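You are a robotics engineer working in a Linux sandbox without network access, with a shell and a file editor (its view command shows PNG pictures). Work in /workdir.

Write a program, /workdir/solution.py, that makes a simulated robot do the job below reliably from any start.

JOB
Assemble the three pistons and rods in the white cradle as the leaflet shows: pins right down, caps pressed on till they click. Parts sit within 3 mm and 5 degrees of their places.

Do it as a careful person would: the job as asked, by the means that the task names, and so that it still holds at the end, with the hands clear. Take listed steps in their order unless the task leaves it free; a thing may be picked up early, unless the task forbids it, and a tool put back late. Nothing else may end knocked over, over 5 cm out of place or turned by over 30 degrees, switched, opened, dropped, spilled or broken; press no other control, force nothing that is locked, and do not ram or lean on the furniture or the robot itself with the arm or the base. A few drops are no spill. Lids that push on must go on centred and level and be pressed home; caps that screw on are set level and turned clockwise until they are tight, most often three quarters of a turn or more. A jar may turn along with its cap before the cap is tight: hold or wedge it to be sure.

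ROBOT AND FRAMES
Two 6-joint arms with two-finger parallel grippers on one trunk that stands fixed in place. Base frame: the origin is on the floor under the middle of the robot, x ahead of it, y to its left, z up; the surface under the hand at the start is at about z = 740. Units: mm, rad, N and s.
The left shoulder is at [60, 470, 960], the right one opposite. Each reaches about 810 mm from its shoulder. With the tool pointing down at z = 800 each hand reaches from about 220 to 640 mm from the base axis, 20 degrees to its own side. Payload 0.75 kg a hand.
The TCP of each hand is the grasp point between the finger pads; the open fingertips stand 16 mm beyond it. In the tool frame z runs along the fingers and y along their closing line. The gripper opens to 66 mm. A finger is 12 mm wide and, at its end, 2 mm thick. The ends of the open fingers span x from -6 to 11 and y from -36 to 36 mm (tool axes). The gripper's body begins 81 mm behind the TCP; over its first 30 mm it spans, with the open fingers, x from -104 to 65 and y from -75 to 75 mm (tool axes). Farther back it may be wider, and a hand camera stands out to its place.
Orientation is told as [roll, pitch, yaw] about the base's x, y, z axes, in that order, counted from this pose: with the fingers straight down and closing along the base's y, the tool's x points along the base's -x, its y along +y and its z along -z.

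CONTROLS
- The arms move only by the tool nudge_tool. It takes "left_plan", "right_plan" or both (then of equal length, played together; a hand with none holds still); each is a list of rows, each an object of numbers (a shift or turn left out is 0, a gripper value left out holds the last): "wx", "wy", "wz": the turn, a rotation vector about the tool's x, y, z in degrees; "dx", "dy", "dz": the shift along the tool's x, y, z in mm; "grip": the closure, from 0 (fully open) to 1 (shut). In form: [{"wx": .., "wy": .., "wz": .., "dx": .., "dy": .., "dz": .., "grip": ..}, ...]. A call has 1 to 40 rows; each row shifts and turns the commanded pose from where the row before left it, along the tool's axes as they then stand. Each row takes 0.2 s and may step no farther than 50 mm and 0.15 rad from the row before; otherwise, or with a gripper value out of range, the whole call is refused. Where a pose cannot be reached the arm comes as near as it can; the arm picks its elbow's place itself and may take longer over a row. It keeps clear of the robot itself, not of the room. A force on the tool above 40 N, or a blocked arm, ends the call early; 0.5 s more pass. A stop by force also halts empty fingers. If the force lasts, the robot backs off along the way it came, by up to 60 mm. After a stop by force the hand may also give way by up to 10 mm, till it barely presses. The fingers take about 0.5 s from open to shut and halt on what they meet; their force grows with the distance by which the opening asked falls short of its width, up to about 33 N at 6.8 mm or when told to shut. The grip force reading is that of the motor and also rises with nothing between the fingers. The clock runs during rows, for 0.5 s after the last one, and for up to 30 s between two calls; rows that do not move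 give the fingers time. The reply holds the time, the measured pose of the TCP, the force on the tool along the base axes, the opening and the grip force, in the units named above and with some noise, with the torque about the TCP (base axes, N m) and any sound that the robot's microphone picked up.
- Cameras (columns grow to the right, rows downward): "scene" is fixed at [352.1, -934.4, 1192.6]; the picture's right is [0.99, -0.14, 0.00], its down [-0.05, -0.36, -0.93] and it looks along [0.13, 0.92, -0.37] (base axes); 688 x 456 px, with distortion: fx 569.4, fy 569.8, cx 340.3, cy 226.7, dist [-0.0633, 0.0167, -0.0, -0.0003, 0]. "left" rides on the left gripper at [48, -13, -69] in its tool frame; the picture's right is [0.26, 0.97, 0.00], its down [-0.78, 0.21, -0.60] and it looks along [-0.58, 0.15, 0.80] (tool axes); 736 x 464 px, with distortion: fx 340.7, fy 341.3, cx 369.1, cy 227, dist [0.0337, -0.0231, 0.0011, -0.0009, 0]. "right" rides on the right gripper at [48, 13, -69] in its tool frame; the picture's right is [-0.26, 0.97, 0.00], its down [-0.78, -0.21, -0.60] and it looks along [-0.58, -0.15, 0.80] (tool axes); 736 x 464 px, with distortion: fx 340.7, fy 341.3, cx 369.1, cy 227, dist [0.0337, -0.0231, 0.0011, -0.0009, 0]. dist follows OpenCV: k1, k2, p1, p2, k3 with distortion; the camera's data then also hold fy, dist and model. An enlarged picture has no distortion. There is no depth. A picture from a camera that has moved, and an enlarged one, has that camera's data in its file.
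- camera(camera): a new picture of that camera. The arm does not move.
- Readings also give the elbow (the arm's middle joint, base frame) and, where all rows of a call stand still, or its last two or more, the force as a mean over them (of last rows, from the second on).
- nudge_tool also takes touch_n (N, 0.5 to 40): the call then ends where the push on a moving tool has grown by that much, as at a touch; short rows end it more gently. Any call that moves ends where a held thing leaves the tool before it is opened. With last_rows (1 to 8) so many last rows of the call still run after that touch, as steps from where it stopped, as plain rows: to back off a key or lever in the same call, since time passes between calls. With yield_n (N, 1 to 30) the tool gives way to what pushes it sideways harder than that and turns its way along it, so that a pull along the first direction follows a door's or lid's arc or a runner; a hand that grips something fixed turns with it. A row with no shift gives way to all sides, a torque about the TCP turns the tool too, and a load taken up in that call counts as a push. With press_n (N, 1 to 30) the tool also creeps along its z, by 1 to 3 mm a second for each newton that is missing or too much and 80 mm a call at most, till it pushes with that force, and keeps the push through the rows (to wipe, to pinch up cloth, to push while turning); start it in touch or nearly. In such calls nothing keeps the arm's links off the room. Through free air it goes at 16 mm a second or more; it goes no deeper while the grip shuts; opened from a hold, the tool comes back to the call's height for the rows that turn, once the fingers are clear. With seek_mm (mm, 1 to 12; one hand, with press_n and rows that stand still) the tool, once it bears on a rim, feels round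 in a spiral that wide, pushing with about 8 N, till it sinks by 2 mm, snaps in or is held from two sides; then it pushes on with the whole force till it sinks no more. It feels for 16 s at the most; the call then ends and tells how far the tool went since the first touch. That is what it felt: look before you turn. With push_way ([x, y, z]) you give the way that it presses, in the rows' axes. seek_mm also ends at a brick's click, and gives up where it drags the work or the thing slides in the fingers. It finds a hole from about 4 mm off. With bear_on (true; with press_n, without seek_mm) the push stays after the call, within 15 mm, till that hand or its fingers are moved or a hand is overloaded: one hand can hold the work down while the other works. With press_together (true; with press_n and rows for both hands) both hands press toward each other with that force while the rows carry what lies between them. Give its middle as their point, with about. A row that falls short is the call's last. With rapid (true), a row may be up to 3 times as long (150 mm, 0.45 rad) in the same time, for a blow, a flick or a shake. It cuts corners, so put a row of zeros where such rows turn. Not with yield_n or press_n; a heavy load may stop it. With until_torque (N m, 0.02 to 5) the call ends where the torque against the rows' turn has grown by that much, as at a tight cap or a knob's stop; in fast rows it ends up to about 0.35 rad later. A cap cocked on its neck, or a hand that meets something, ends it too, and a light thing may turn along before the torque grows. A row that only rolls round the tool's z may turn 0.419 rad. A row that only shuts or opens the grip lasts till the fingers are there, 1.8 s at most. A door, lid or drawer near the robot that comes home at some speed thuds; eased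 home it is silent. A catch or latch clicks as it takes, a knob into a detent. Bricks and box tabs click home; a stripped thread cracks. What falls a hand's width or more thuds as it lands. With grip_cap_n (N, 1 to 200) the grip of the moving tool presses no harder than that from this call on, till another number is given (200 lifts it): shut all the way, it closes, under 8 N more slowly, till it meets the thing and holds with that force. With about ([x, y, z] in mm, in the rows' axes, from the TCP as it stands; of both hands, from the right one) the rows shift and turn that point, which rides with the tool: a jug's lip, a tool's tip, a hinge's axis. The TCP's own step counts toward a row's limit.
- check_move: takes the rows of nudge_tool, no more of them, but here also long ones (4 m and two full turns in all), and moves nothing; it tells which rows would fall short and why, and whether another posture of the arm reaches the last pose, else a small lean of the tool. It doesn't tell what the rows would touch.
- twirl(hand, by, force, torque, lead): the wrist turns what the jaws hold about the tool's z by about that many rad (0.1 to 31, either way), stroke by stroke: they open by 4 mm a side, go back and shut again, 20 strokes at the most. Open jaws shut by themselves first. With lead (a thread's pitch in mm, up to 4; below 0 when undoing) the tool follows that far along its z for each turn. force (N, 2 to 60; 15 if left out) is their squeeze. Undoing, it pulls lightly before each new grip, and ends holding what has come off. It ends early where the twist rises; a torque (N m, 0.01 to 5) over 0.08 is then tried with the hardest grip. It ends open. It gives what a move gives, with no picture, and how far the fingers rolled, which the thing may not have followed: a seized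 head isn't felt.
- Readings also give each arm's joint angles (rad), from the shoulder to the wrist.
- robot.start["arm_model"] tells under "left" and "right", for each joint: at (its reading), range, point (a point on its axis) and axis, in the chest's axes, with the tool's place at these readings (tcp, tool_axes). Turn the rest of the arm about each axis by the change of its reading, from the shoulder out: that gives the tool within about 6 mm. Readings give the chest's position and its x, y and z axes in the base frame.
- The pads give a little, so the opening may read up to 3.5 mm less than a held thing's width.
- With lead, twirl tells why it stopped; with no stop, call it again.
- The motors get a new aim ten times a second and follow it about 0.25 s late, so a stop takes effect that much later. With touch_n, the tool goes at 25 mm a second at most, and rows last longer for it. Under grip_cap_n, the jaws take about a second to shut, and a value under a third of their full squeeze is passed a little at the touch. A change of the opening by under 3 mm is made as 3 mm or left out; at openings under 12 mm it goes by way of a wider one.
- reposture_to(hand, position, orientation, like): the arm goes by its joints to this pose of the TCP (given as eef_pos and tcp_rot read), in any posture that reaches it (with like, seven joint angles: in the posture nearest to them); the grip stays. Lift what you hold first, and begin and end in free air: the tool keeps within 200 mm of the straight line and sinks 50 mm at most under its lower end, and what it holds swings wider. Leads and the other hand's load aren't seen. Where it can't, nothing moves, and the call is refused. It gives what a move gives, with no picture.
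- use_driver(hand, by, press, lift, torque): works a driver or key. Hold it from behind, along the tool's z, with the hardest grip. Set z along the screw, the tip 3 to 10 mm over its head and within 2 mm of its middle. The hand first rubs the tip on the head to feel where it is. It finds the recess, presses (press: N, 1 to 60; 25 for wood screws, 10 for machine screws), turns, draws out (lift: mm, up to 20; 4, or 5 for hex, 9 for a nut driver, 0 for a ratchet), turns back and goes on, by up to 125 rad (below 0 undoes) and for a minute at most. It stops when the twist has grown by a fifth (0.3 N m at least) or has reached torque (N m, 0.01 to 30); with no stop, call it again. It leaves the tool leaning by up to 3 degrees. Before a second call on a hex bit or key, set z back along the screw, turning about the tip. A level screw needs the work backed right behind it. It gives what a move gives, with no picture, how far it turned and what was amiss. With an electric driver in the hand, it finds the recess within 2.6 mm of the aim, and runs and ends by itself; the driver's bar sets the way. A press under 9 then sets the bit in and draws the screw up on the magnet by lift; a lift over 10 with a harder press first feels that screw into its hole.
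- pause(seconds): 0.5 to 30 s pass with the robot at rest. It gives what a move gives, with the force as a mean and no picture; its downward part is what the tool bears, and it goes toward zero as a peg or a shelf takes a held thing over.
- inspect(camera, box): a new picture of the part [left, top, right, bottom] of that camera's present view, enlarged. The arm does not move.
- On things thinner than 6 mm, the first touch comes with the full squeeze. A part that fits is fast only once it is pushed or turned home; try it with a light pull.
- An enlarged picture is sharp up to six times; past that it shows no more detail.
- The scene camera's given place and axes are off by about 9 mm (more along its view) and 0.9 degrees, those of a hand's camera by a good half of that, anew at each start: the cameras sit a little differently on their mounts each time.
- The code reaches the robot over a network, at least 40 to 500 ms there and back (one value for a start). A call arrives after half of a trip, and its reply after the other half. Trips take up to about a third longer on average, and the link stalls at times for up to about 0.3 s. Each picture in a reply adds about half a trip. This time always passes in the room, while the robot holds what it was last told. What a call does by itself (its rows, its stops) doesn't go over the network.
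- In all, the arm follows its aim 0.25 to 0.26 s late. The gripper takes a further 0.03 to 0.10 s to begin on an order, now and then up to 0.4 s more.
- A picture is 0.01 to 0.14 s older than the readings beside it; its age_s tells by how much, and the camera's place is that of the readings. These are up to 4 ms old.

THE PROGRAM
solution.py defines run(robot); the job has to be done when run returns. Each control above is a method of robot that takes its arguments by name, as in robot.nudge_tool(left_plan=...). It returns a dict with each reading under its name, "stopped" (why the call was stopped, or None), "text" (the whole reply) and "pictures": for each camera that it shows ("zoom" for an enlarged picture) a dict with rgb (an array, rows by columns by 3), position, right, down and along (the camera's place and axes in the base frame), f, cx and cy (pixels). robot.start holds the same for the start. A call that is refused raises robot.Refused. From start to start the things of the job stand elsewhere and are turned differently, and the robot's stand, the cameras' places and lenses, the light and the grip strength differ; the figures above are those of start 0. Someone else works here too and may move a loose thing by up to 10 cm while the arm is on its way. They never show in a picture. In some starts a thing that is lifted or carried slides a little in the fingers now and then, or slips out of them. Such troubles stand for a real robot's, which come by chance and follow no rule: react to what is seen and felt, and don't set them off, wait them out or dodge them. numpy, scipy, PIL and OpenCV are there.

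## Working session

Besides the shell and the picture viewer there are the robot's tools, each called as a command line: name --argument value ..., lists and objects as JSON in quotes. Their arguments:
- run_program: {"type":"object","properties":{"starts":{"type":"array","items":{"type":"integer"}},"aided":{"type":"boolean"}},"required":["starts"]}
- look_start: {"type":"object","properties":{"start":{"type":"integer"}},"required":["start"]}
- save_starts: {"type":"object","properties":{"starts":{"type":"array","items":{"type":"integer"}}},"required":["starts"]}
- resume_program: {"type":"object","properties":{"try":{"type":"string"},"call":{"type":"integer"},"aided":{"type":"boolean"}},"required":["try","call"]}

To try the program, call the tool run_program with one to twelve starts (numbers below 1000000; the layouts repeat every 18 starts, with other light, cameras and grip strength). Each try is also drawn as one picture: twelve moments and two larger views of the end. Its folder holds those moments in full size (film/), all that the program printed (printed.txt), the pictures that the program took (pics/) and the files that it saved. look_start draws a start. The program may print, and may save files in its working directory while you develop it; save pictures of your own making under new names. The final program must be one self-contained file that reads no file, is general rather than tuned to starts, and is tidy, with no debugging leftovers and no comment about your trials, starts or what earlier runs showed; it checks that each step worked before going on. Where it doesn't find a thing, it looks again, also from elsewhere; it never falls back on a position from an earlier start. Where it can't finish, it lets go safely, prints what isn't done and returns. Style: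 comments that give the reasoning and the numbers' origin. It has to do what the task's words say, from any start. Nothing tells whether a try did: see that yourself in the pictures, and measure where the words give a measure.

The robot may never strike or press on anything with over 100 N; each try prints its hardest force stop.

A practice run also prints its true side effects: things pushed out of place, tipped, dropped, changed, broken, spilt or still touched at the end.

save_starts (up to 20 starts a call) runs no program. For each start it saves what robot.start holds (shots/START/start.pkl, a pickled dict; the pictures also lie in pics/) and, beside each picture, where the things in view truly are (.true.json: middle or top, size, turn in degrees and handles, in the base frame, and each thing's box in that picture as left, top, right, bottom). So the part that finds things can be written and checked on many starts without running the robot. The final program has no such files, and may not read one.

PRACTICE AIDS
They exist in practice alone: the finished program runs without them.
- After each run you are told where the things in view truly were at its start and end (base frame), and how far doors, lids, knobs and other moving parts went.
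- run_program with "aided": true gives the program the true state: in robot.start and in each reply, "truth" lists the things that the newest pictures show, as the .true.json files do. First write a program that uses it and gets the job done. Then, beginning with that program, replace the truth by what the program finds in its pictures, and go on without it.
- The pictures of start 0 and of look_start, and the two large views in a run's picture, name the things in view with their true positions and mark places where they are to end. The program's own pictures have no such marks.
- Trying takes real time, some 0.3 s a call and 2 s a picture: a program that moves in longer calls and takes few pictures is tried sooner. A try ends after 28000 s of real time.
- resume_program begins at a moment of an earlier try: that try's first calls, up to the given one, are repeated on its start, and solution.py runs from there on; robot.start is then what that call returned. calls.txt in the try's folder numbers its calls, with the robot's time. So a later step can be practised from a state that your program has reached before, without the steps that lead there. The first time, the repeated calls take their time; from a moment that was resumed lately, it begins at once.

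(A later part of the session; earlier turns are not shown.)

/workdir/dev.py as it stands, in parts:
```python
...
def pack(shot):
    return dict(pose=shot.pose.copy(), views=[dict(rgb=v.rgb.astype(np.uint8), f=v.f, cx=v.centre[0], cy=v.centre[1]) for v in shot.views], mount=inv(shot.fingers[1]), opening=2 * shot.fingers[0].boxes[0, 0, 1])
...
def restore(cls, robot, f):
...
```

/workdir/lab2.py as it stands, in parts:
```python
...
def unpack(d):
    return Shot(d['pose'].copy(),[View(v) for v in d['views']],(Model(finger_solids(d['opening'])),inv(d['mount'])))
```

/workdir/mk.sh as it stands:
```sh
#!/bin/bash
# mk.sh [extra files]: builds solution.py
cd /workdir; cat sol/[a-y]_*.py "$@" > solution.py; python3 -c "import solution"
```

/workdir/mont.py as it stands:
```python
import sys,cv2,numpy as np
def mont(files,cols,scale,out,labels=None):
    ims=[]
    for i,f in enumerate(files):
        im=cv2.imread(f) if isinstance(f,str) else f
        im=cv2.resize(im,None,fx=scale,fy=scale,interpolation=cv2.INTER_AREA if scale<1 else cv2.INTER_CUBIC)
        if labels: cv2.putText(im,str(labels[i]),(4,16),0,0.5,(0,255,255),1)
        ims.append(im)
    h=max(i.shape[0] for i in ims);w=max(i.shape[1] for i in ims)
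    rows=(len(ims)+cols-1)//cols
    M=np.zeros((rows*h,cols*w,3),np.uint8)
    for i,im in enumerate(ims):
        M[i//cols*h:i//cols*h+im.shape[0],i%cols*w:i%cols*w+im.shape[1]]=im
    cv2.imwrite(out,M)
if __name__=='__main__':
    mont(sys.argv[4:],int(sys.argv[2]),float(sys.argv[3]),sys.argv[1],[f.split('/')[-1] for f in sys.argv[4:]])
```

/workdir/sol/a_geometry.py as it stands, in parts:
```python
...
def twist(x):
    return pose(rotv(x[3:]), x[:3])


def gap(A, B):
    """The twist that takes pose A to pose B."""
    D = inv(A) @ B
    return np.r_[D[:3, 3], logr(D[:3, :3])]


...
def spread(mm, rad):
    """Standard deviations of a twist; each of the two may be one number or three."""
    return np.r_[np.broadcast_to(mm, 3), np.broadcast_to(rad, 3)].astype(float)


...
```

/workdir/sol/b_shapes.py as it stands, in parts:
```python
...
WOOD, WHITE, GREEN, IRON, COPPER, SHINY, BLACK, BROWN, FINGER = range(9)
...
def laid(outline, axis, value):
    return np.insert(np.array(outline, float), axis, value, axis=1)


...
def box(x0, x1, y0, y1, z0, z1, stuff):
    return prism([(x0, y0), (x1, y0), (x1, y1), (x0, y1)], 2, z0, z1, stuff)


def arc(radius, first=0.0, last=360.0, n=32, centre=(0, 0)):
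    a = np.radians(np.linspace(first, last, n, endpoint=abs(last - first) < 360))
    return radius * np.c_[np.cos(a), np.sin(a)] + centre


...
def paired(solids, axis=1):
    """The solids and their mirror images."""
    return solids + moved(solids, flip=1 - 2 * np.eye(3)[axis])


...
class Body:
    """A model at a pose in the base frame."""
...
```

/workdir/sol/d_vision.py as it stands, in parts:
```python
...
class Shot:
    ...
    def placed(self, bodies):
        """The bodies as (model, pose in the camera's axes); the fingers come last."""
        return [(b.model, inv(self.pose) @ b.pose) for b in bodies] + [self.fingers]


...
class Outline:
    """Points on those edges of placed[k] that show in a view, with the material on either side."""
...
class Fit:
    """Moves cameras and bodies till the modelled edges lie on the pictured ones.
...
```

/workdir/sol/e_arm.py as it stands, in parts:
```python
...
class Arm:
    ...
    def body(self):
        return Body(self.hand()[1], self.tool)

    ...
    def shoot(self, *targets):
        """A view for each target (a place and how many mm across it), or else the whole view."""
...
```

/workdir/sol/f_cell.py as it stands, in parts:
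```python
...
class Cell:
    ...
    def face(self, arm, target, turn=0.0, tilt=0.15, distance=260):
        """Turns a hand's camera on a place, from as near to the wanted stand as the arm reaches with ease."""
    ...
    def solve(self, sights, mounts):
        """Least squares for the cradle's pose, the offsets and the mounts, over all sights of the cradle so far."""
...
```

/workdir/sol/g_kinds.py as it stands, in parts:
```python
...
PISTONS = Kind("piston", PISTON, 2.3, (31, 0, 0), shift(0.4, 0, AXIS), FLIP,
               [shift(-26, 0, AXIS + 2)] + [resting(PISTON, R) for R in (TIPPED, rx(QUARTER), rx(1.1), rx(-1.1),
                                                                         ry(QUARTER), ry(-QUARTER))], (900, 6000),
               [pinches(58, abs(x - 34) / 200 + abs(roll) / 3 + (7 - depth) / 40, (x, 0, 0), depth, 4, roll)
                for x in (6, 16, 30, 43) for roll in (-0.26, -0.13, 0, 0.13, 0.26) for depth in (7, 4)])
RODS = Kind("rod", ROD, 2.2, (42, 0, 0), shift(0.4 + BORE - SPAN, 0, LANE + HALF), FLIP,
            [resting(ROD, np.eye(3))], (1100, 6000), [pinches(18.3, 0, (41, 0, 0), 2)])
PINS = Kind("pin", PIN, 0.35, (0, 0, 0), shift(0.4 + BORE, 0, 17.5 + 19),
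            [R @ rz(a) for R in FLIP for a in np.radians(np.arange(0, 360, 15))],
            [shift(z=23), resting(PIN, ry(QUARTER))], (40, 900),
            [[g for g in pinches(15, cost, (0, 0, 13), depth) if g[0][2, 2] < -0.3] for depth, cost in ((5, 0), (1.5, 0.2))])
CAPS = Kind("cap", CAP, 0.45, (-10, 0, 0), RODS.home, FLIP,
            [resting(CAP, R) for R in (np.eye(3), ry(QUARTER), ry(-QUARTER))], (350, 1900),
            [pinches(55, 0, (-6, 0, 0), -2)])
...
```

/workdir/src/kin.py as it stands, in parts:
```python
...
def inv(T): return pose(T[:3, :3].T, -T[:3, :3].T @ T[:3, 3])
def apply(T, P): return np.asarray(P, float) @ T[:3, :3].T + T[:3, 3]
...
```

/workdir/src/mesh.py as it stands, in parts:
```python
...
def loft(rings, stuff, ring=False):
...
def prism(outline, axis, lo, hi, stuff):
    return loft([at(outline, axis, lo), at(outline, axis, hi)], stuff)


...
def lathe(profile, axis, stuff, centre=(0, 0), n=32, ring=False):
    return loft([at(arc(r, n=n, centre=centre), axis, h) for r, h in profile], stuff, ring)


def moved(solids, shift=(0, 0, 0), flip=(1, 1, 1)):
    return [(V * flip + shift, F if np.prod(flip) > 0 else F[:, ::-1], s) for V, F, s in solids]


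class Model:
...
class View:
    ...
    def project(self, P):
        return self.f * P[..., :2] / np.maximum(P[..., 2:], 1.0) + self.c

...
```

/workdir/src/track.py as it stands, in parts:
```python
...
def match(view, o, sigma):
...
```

```bash
cd /workdir && cut -c1-190 runs/026_start0/log.txt | tail -42; ls runs/026_start0/o0[23]*; python3 mont.py /tmp/m1.jpg 3 0.72 $(ls runs/026_start0/o0*_look_*.jpg | tail -9)
```

```text
[228] shut 19.2 [ 0.3   0.23 -0.11 -0.13  0.58 -0.06]
[230] look rod share 0.77 shown 540 [ 587.3 -177.8  778.9] [-0.4 -0.7  6.4] moved [ 1.83 -0.49 -1.79 -0.47 -1.26  0.51] sd [0.17 0.1  0.17 0.47 0.25 0.21]
[230] hold [36.3  0.  14.9] [179.5  28.7 179.2]
[230] checkpoint taken
[232] look cradle share 0.75 shown 856 [604.9  30.3 741.4] [-0.  -0.1  6.5] moved  sd [1.04 0.28 0.28 0.12 0.15 0.15]
[232] look rod share 0.78 shown 543 [467.9  12.8 797.6] [-0.2 -0.5  6.9] moved [ 0.21 -0.09 -0.21  0.34 -0.07  0.1 ] sd [0.17 0.11 0.17 0.54 0.25 0.21]
[232] hold [36.2  0.2 15. ] [179.9  28.7 179.3]
[238] lowered [ 0.27  0.65  0.03  0.06 -0.53  0.38]
[242] look rod share 0.81 shown 444 [469.5  15.2 776.7] [ 0.1 -0.7  6.8] moved [ 1.33  0.43 -0.26  0.03 -0.56  0.28] sd [0.4  0.15 0.47 0.76 0.34 0.19]
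[242] checkpoint stop
[242] plan rod 1 1.06 left x 42 z  2 lean155 roll  0 [-82.5  88.2  36.4] [0. 0. 0.]
[246] look rod share 0.76 shown 552 [469.2  14.3 775.9] [-179.9   -0.7    6.8] moved [-0.43  0.8   0.77  0.02 -0.02  0.02] sd [0.22 0.17 0.82 0.67 0.74 0.18]
[252] at grasp [-0.1  -0.65  0.11] [ 0.19 -0.61  0.15  0.03 -0.3  -0.16]
[253] shut 19.2 [ 0.4  -0.07  0.25  0.15 -0.53 -0.16]
[255] look cradle share 0.88 shown 1619 [604.9  30.1 741. ] [ 0.1 -0.1  6.5] moved  sd [0.74 0.2  0.27 0.1  0.15 0.13]
[255] look rod share 0.81 shown 377 [472.3  15.9 808.7] [179.2  -2.3   7.2] moved [-0.11 -0.12 -0.86 -1.31  1.81 -0.21] sd [0.28 0.34 1.1  0.69 1.07 0.29]
[255] hold [31.8  0.4 -8.7] [ 1.4 23.2  0.8]
[255] checkpoint taken
[258] look cradle share 0.92 shown 2029 [604.4  29.8 741.7] [ 0.1 -0.1  6.5] moved  sd [0.21 0.17 0.21 0.1  0.13 0.11]
[258] look rod share 0.83 shown 714 [474.3 102.2 801.3] [-179.8   -1.     6.5] moved [-0.06  0.13  0.19  0.15  0.13 -0.09] sd [0.18 0.22 0.79 0.47 0.77 0.19]
[258] look piston share 0.00 shown 0 [595.8 118.1 778.4] [-0.1 -0.3  6.4] moved [0. 0. 0. 0. 0. 0.] sd [1.2  1.2  1.   0.29 0.29 0.57]
[258] hold [31.9  0.3 -8.8] [ 1.3 23.1  0.8]
[269] lowered [ 2.25  0.67 -0.35 -0.73  1.    0.24]
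[271] look cradle share 0.89 shown 1562 [604.4  29.5 741.4] [ 0.1 -0.   6.5] moved  sd [1.02 0.17 0.23 0.11 0.15 0.11]
[271] look rod share 0.81 shown 757 [473.5 103.6 778.3] [179.4  -1.4   6.2] moved [ 0.06 -0.13  0.09 -0.01  0.35  0.07] sd [0.2  0.23 0.76 0.5  0.75 0.2 ]
[271] look piston share 0.00 shown 0 [595.8 118.1 778.4] [-0.1 -0.3  6.4] moved [0. 0. 0. 0. 0. 0.] sd [1.2  1.2  1.   0.29 0.29 0.57]
[271] hold [31.9  0.4 -8.7] [ 1.3 22.7  0.7]
[271] rod [-39.72   1.09  -2.98  -0.76   1.36   0.34]
[291] rod [ 2.88  2.36 -3.12 -2.16  2.84  1.63]
[293] look cradle share 0.88 shown 1406 [605.1  29.4 741.1] [ 0.1 -0.   6.5] moved  sd [0.16 0.11 0.15 0.11 0.14 0.09]
[293] look rod share 0.80 shown 704 [515.2 109.  776.4] [178.7  -2.4   5.5] moved [-0.6   0.47 -0.75  0.7  -0.45 -0.56] sd [0.21 0.27 0.84 0.56 0.91 0.25]
[293] look piston share 0.55 shown 350 [595.2 118.1 778.5] [-0.1 -0.3  6.4] moved [-0.63  0.05  0.03 -0.    0.01 -0.02] sd [0.17 0.22 0.43 0.28 0.25 0.28]
[293] hold [32.4  0.2 -8.2] [ 0.5 23.2  1. ]
[293] rod [ 2.92  1.83 -3.38 -1.39  2.43  1.05]
[299] rod [ 2.9   1.97 -7.38 -3.43  4.76  1.63]
[305] look cradle share 0.84 shown 4755 [604.7  29.5 741.6] [-0.  -0.   6.4] moved  sd [0.14 0.08 0.16 0.08 0.13 0.06]
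[305] look rod share 0.73 shown 1387 [515.1 110.  776.3] [177.   -5.    5.4] moved [-0.32 -0.33  0.11  0.26  0.06 -0.51] sd [0.11 0.12 0.58 0.45 0.49 0.11]
[305] look piston share 0.56 shown 413 [595.  118.2 778.6] [-0.  -0.2  6.4] moved [-0.13  0.11  0.1   0.03  0.02  0.02] sd [0.28 0.21 0.64 0.52 0.41 0.36]
[305] placed [ 3.16  0.78 -1.64] [515.1 110.  776.3] [177.   -5.    5.4]
[305] checkpoint rod1
[305] plan rod -1 1.05 right x 42 z  2 lean160 roll  0 [-83.2 -89.8  36.4] [0. 0. 0.]
[308] look rod share 0.03 shown 538 [ 638.4 -250.2  748. ] [-180.     0.3   -6.5] moved [ 0.19 -1.27  0.01  0.    0.   -0.54] sd [1.27 1.13 1.48 0.85 0.86 1.31]
runs/026_start0/o0221_look_0.jpg
runs/026_start0/o0230_look_0.jpg
runs/026_start0/o0232_look_0.jpg
runs/026_start0/o0242_look_0.jpg
runs/026_start0/o0246_look_0.jpg
runs/026_start0/o0255_look_0.jpg
runs/026_start0/o0258_look_0.jpg
runs/026_start0/o0258_look_1.jpg
runs/026_start0/o0271_look_0.jpg
runs/026_start0/o0271_look_1.jpg
runs/026_start0/o0293_look_0.jpg
runs/026_start0/o0293_look_1.jpg
runs/026_start0/o0305_look_0.jpg
runs/026_start0/o0305_look_1.jpg
runs/026_start0/o0305_look_2.jpg
runs/026_start0/o0308_look_0.jpg
```

View /tmp/m1.jpg

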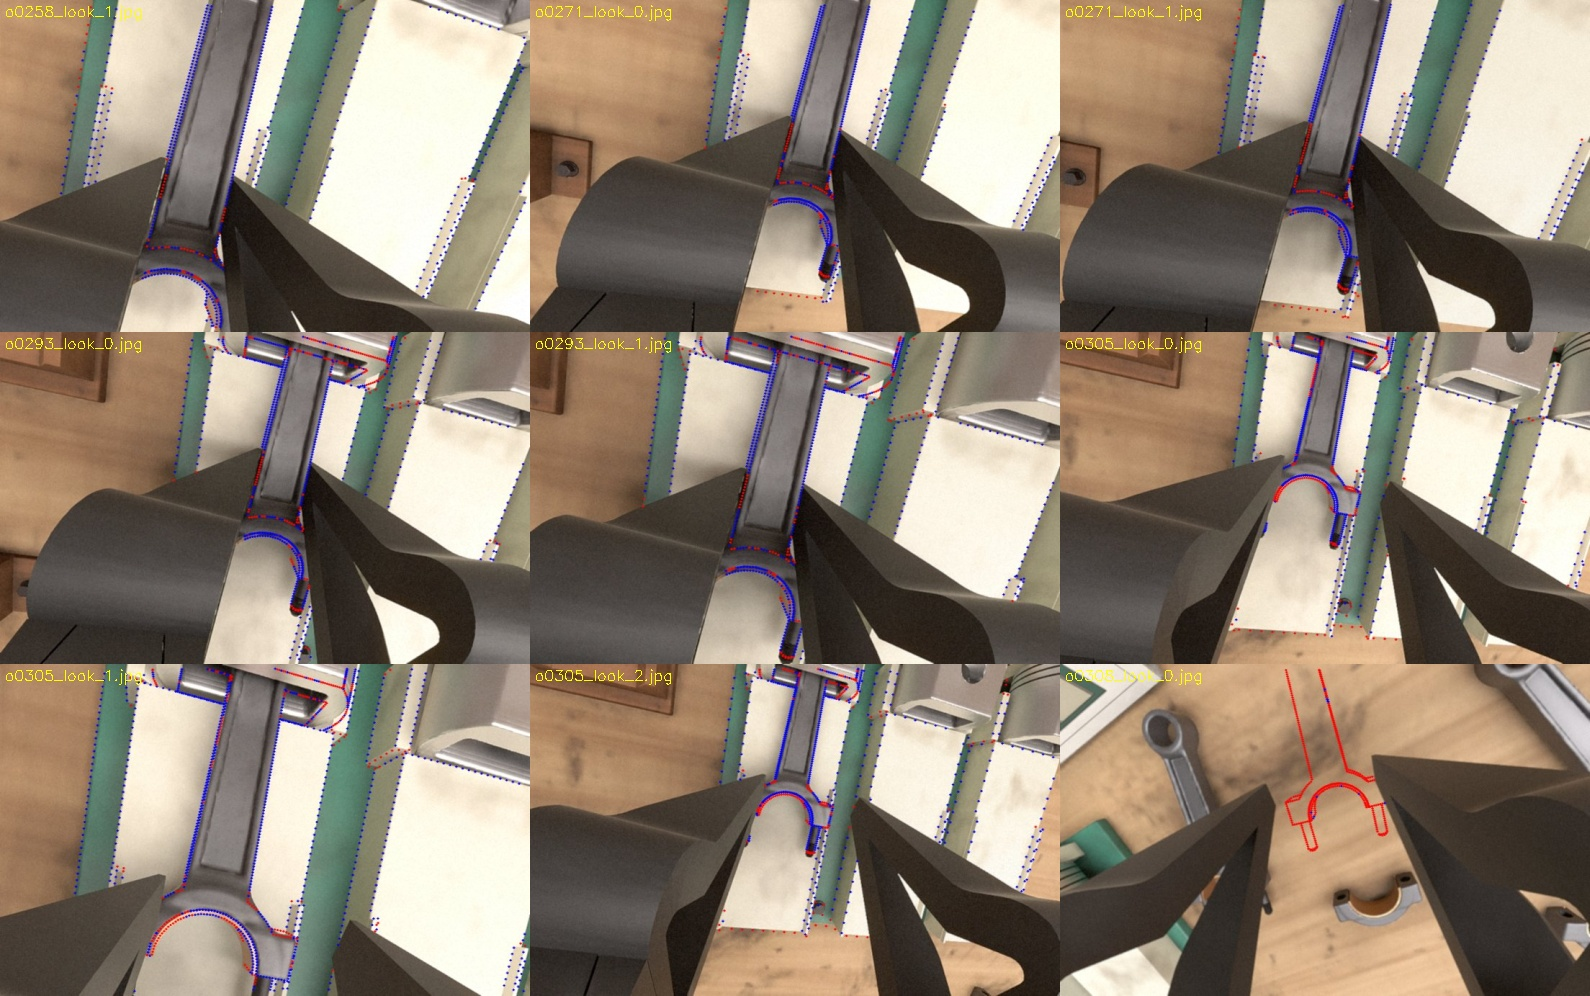

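```bash
cd /workdir && cat > exp.py <<'E'
def run(robot):
    cell=restore(Job,robot,'/workdir/runs/023_start0/ck_0069_survey.pkl'); out=[]
    for kind,arm,k in ((RODS,1,2),(CAPS,1,1),(PINS,0,1),(PISTONS,0,1),(None,0,0)):
        arm=cell.arms[arm]; body=[p for p in cell.parts if p.kind is kind][k] if kind else cell.cradle
        for i,(turn,tilt) in enumerate(((0,-0.2),(0,0.5),(1.2,0.3),(2.3,0.2),(2.4,-0.4),(-1.2,0.3),(-2.3,0.1),(-2.4,-0.3))):
            mid=body.middle if kind else apply(body.pose,(25 if i%4!=1 else -60,90,25)); r=body.model.radius if kind else 45
            try: cell.face(arm,mid,turn,tilt,150+(r>60)*50)
            except Trouble as t: print(t); continue
            shot=arm.shoot((mid,2.2*r)); out.append(dict(pack(shot),kind=kind.name if kind else 'cradle',at=body.pose))
    pickle.dump(out,open('dims.pkl','wb'))
E
./mk.sh dev.py exp.py
```

```text
(no output)
```

resume_program --try "023_start0" --call 69

```text
start 0: the program ran to its end; ended at 284 s after 86 calls; force stops 0; side effects: none; picture: runs/027_start0/film.png
truly, at the start (base frame, mm): piston middle [571.0, 422.0, 779.0], turned -83.0 degrees; connecting rod middle [641.0, -169.0, 748.0], turned -83.0 degrees; gudgeon pin middle [445.0, 344.0, 763.0], turned -83.0 degrees; piston middle [582.0, 332.0, 779.0], turned -83.0 degrees; connecting rod middle [696.0, -252.0, 748.0], turned -97.0 degrees; gudgeon pin middle [451.0, 296.0, 763.0], turned -83.0 degrees; piston middle [593.0, 243.0, 779.0], turned -83.0 degrees; connecting rod middle [640.0, -374.0, 748.0], turned -62.0 degrees; gudgeon pin middle [457.0, 249.0, 763.0], turned -83.0 degrees; big-end cap middle [388.0, -166.0, 748.0], turned -94.0 degrees; big-end cap middle [579.0, -249.0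, 748.0], turned -90.0 degrees; big-end cap middle [518.0, -374.0, 748.0], turned -107.0 degrees
truly, at the end (base frame, mm): piston middle [571.0, 422.0, 779.0], turned -83.0 degrees; connecting rod middle [641.0, -169.0, 748.0], turned -83.0 degrees; gudgeon pin middle [445.0, 344.0, 763.0], turned -83.0 degrees; piston middle [582.0, 332.0, 779.0], turned -83.0 degrees; connecting rod middle [696.0, -252.0, 748.0], turned -97.0 degrees; gudgeon pin middle [451.0, 296.0, 763.0], turned -83.0 degrees; piston middle [593.0, 243.0, 779.0], turned -83.0 degrees; connecting rod middle [640.0, -374.0, 748.0], turned -62.0 degrees; gudgeon pin middle [457.0, 249.0, 763.0], turned -83.0 degrees; big-end cap middle [388.0, -166.0, 748.0], turned -94.0 degrees; big-end cap middle [579.0, -249.0, 748.0], turned -90.0 degrees; big-end cap middle [518.0, -374.0, 748.0], turned -107.0 degrees; leaflet middle [811.0, 43.0, 873.0], turned -81.0 degrees
```

```bash
cd /workdir && sed -i 's|^for f in sorted(glob.glob(./workdir/sol/\[a-y\]_\*.py.)): .*|&|' lab2.py && cat > dimfit.py <<'E'
from lab2 import *
def piston_m(p):
    FLAT,BORE,R=p['flat'],p['bore'],29
    wide=np.sqrt(R**2-FLAT**2); sk=p['skirt']
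    corners=np.array([(0,-wide),(sk,-wide),(sk,wide),(0,wide)])-(BORE,0)
    a=np.sort(np.r_[np.linspace(-np.pi,np.pi,24,endpoint=False)+0.01,np.arctan2(corners[:,1],corners[:,0])]); way=np.c_[np.cos(a),np.sin(a)]
    rim=way*(np.where(way>0,corners[2],corners[0])/way).min(1,keepdims=True)+(BORE,0); hole=way*p['hole']+(BORE,0)
    wall=loft([laid(rim,2,p['pock']),laid(rim,2,FLAT),laid(hole,2,FLAT),laid(hole,2,p['pock'])],SHINY,True)
    end=np.degrees(np.arcsin(FLAT/29)); cheek=prism(np.r_[arc(29,-end,end,9),[(p['pw'],FLAT),(p['pw'],-FLAT)]],0,0,sk,SHINY)
    bands=[sk]+[p['g0']+p['gp']*i+w for i in range(3) for w in (0,p['gw'])]+[p['len']]
    return Model(paired([wall],2)+paired([cheek])+[lathe([(p['rc'],x) for x in bands],0,[SHINY,BLACK]*3+[SHINY])])
def hb(p):
    end=np.degrees(np.arcsin(p['boss']/p['ro'])); W=p['w']; H=p['half']
    iron=np.r_[[(W,0),(W,p['boss'])],arc(p['ro'],end,180-end,11),[(-W,p['boss']),(-W,0)],arc(p['rs'],180,0,15)]
    shell=np.r_[arc(p['rs'],0,180,15),arc(p['ri'],180,0,15)]
    return [prism(iron[:,::-1],2,-H,H,IRON),prism(shell[:,::-1],2,-H,H,COPPER)]
def rod_m(p):
    S=p['span']; H=p['eh']
    shank=prism([(19,-p['w0']),(S-9,-p['w1']),(S-9,p['w1']),(19,p['w0'])],2,-p['sh'],p['sh'],IRON)
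    eye=lathe([(p['eo'],-H),(p['eo'],H),(p['ei'],H),(p['ei'],-H)],2,IRON,(S,0),24,True)
    stud=lathe([(p['sr']-1,-p['sl']),(p['sr'],-p['sl']+1.2),(p['sr'],1)],0,IRON,(p['sy'],0),12)
    return Model(hb(p)+[shank,eye]+paired([stud]))
def cap_m(p): return Model(moved(hb(p),flip=(-1,1,1)))
def pin_m(p):
    L,r,b,c,h=p['L'],p['r'],p['b'],p['c'],p['h']
    return Model([lathe([(b,-L),(r-c,-L),(r,h-L),(r,L-h),(r-c,L),(b,L)],2,SHINY,n=24,hollow=True)])
def cradle_m(p):
    L=p['lane']; W=p['w']; pl=p['plate']
    lip=prism([(p['li'],L-1),(W,L-1),(W,L+p['lh']),(p['lt'],L+p['lh']),(p['li'],L+0.5)],0,p['x0'],p['lx'],WHITE)
    half=[(p['sw'],pl),(p['sw'],p['sh']),(p['sv'],p['sh']),(p['fv'],p['floor'])]
    st=[prism(half+[(-y,z) for y,z in half[::-1]],0,p['s0'],p['s1'],WHITE),prism([(p['t0'],pl),(p['t1'],pl),(p['t1'],p['th']),(p['tc'],p['th']),(p['t0'],p['tz'])],1,-p['tw'],p['tw'],WHITE)]
    lane=[box(p['x0'],0,-W,W,pl,L,WHITE)]+paired([lip])+st
    bolts=[lathe([(6,pl),(5,pl+4)],2,BLACK,(x,45),12) for x in (p['b0'],p['b1'])]
    return Model([box(p['p0'],p['p1'],-p['pw'],p['pw'],0,pl,GREEN)]+lane+paired(moved(lane,(0,90,0))+bolts))
HB=dict(boss=13.6,ro=23.7,w=27.5,half=8.3,rs=17.1,ri=15.8)
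K={'piston':(piston_m,dict(flat=19.45,bore=22.5,skirt=35,hole=7.9,pock=9.55,pw=21,g0=37.6,gp=4.7,gw=1.4,len=52,rc=29)),
   'rod':(rod_m,dict(HB,span=106,eh=8.3,w0=10,w1=7,sh=6,eo=11.6,ei=8.1,sr=2.8,sl=20.5,sy=22)),
   'cap':(cap_m,dict(HB,boss=13.1)),'pin':(pin_m,dict(L=19,r=7.5,b=4.3,c=1.2,h=1.2)),
   'cradle':(cradle_m,dict(lane=28.06,w=32,plate=7,li=28.46,lh=3.4,lt=30.4,x0=-163.2,lx=-55.5,sw=36,sh=28.4,sv=30.8,fv=21.4,floor=17.5,s0=0.3,s1=33,t0=52.9,t1=62.8,th=31.4,tc=56,tz=26,tw=20,b0=-153.2,b1=55.9,p0=-168.4,p1=67.2,pw=134.8))}
def bary(model,P):
    A,B,C=model.tris.transpose(1,0,2); M=np.stack([B-A,C-A,model.normal],2); ok=np.abs(np.linalg.det(M))>1e-9; M[~ok]=np.eye(3)
    c=np.einsum('tij,ptj->pti',np.linalg.inv(M),P[:,None]-A); w=np.dstack([1-c[...,0]-c[...,1],c[...,0],c[...,1]])
    t=np.argmin(np.abs(c[...,2])+10*np.maximum(-w,0).sum(2)+1e3*~ok,1); return t,w[np.arange(len(P)),t]
def dimfit(name,data,fixed={},rounds=8,psd=1.0):
    build,p=K[name]; p=dict(p,**fixed); keys=[k for k in p if k not in fixed]; p0=dict(p); shots=[unpack(d) for d in data]; poses=[d['at'] for d in data]; common=poses[0]
    for it in range(rounds):
        m=build(p); D=np.array([(build(dict(p,**{k:p[k]+1e-3})).tris-m.tris)/1e-3 for k in keys]); n=len(keys)
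        N=n+6*len(shots)+6; H=np.zeros((N,N)); b=np.zeros(N); fits=[]
        for i,shot in enumerate(shots):
            body=Body(m,poses[i])
            if it==0: Fit([shot],{body:spread(3,0.02)},[],[body],2.5); poses[i]=body.pose
            view=shot.views[0]; o=Outline(view,shot.placed([body]),0,700)
            if len(o.points)<20: continue
            T=inv(shot.pose)@body.pose; P=apply(T,o.points); sigma=max(0.8,max(0.25,0.9*0.7**it)*view.f/np.median(P[:,2])); r,w=match(view,o,view.project(P),sigma)
            g=view.f/P[:,2:]*np.c_[o.across,-(o.across*P[:,:2]).sum(1)/P[:,2]]@T[:3,:3]; t,bw=bary(m,o.points)
            J=np.zeros((len(P),N)); J[:,:n]=np.einsum('kpvi,pv,pi->pk',D[:,t],bw,g); J[:,n+6*i:n+6*i+6]=np.c_[g,np.cross(o.points,g)]
            J/=sigma; r=r/sigma; W=w/(1+2*r**2)**2/5; H+=J.T@(J*W[:,None]); b+=J.T@(W*r)
            # tie to the common pose through the calibrated camera
            Jc=np.zeros((6,N)); Jc[:,n+6*i:n+6*i+6]=np.eye(6); Jc[:,-6:]=-np.eye(6); Wc=np.diag(spread(0.8,0.004)**-2); H+=Jc.T@Wc@Jc; b-=Jc.T@Wc@gap(common,body.pose)
            fits.append((view,view.project(P),(w>0.15)&(np.abs(r)<1.2)))
        H[:n,:n]+=np.eye(n)/psd**2; b[:n]-=np.array([p[k]-p0[k] for k in keys])/psd**2; H+=np.eye(N)*1e-6; x=np.linalg.solve(H,b)
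        for k,v in zip(keys,x): p[k]+=v
        for i in range(len(shots)): poses[i]=poses[i]@twist(x[n+6*i:n+6*i+6])
        common=common@twist(x[-6:])
    sd=np.sqrt(np.diag(np.linalg.inv(H)))
    print(name,common[:3,3],' '.join('%s=%.2f(%+.2f ±%.2f)'%(k,p[k],p[k]-p0[k],s) for k,s in zip(keys,sd)),'share %.2f'%np.mean(np.concatenate([f[2] for f in fits])))
    ims=[]
    for view,uv,ok in fits:
        im=np.ascontiguousarray((255*(view.rgb/255)**0.7).astype(np.uint8)[...,::-1])
        for u,k in zip(uv[::2],ok[::2]): cv2.circle(im,tuple((u*16).astype(int).tolist()),14,(255,0,0) if k else (0,0,255),-1,cv2.LINE_AA,4)
        ims.append(im)
    mont(ims,3,0.8,f'/tmp/dim_{name}.jpg'); return p
if __name__=='__main__':
    D=pickle.load(open('runs/027_start0/dims.pkl','rb'))
    for name in sys.argv[1:]: dimfit(name,[d for d in D if d['kind']==name],rounds=12)
E
python3 dimfit.py rod cap pin piston cradle
```

```text
rod [ 588.12 -400.51  746.56] boss=13.36(-0.24 ±0.15) ro=23.52(-0.18 ±0.16) w=26.98(-0.52 ±0.12) half=8.04(-0.26 ±0.11) rs=16.64(-0.46 ±0.07) ri=15.39(-0.41 ±0.09) span=105.40(-0.60 ±0.38) eh=7.86(-0.44 ±0.17) w0=9.91(-0.09 ±0.09) w1=7.10(+0.10 ±0.08) sh=5.74(-0.26 ±0.13) eo=11.61(+0.01 ±0.08) ei=8.19(+0.09 ±0.10) sr=2.72(-0.08 ±0.04) sl=20.83(+0.33 ±0.18) sy=21.64(-0.36 ±0.08) share 0.61
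cap [ 519.34 -380.5   746.82] boss=13.11(+0.01 ±0.09) ro=23.23(-0.47 ±0.12) w=27.29(-0.21 ±0.13) half=8.18(-0.12 ±0.10) rs=16.67(-0.43 ±0.08) ri=15.47(-0.33 ±0.08) share 0.74
pin [446.87 293.26 761.68] L=18.84(-0.16 ±0.27) r=7.58(+0.08 ±0.04) b=3.97(-0.33 ±0.03) c=1.21(+0.01 ±0.03) h=1.31(+0.11 ±0.07) share 0.82
piston [541.62 414.65 778.14] flat=19.78(+0.33 ±0.05) bore=21.84(-0.66 ±0.09) skirt=34.41(-0.59 ±0.09) hole=8.17(+0.27 ±0.05) pock=9.52(-0.03 ±0.11) pw=21.14(+0.14 ±0.17) g0=37.39(-0.21 ±0.08) gp=4.78(+0.08 ±0.02) gw=1.42(+0.02 ±0.03) len=51.42(-0.58 ±0.12) rc=29.24(+0.24 ±0.07) share 0.81
cradle [604.9   29.32 741.15] lane=28.10(+0.04 ±0.41) w=31.90(-0.10 ±0.03) plate=6.67(-0.33 ±0.41) li=28.42(-0.04 ±0.06) lh=3.51(+0.11 ±0.10) lt=30.40(-0.00 ±0.06) x0=-162.73(+0.47 ±0.58) lx=-55.70(-0.20 ±0.39) sw=35.93(-0.07 ±0.04) sh=28.20(-0.20 ±0.41) sv=30.83(+0.03 ±0.05) fv=21.32(-0.08 ±0.05) floor=17.34(-0.16 ±0.41) s0=0.37(+0.07 ±0.10) s1=33.28(+0.28 ±0.10) t0=53.29(+0.39 ±0.15) t1=63.00(+0.20 ±0.14) th=31.35(-0.05 ±0.43) tc=56.11(+0.11 ±0.13) tz=26.00(+0.00 ±0.70) tw=19.92(-0.08 ±0.06) b0=-153.20(+0.00 ±1.00) b1=55.89(-0.01 ±0.31) p0=-168.81(-0.41 ±0.70) p1=67.03(-0.17 ±0.16) pw=134.57(-0.23 ±0.08) share 0.80
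```

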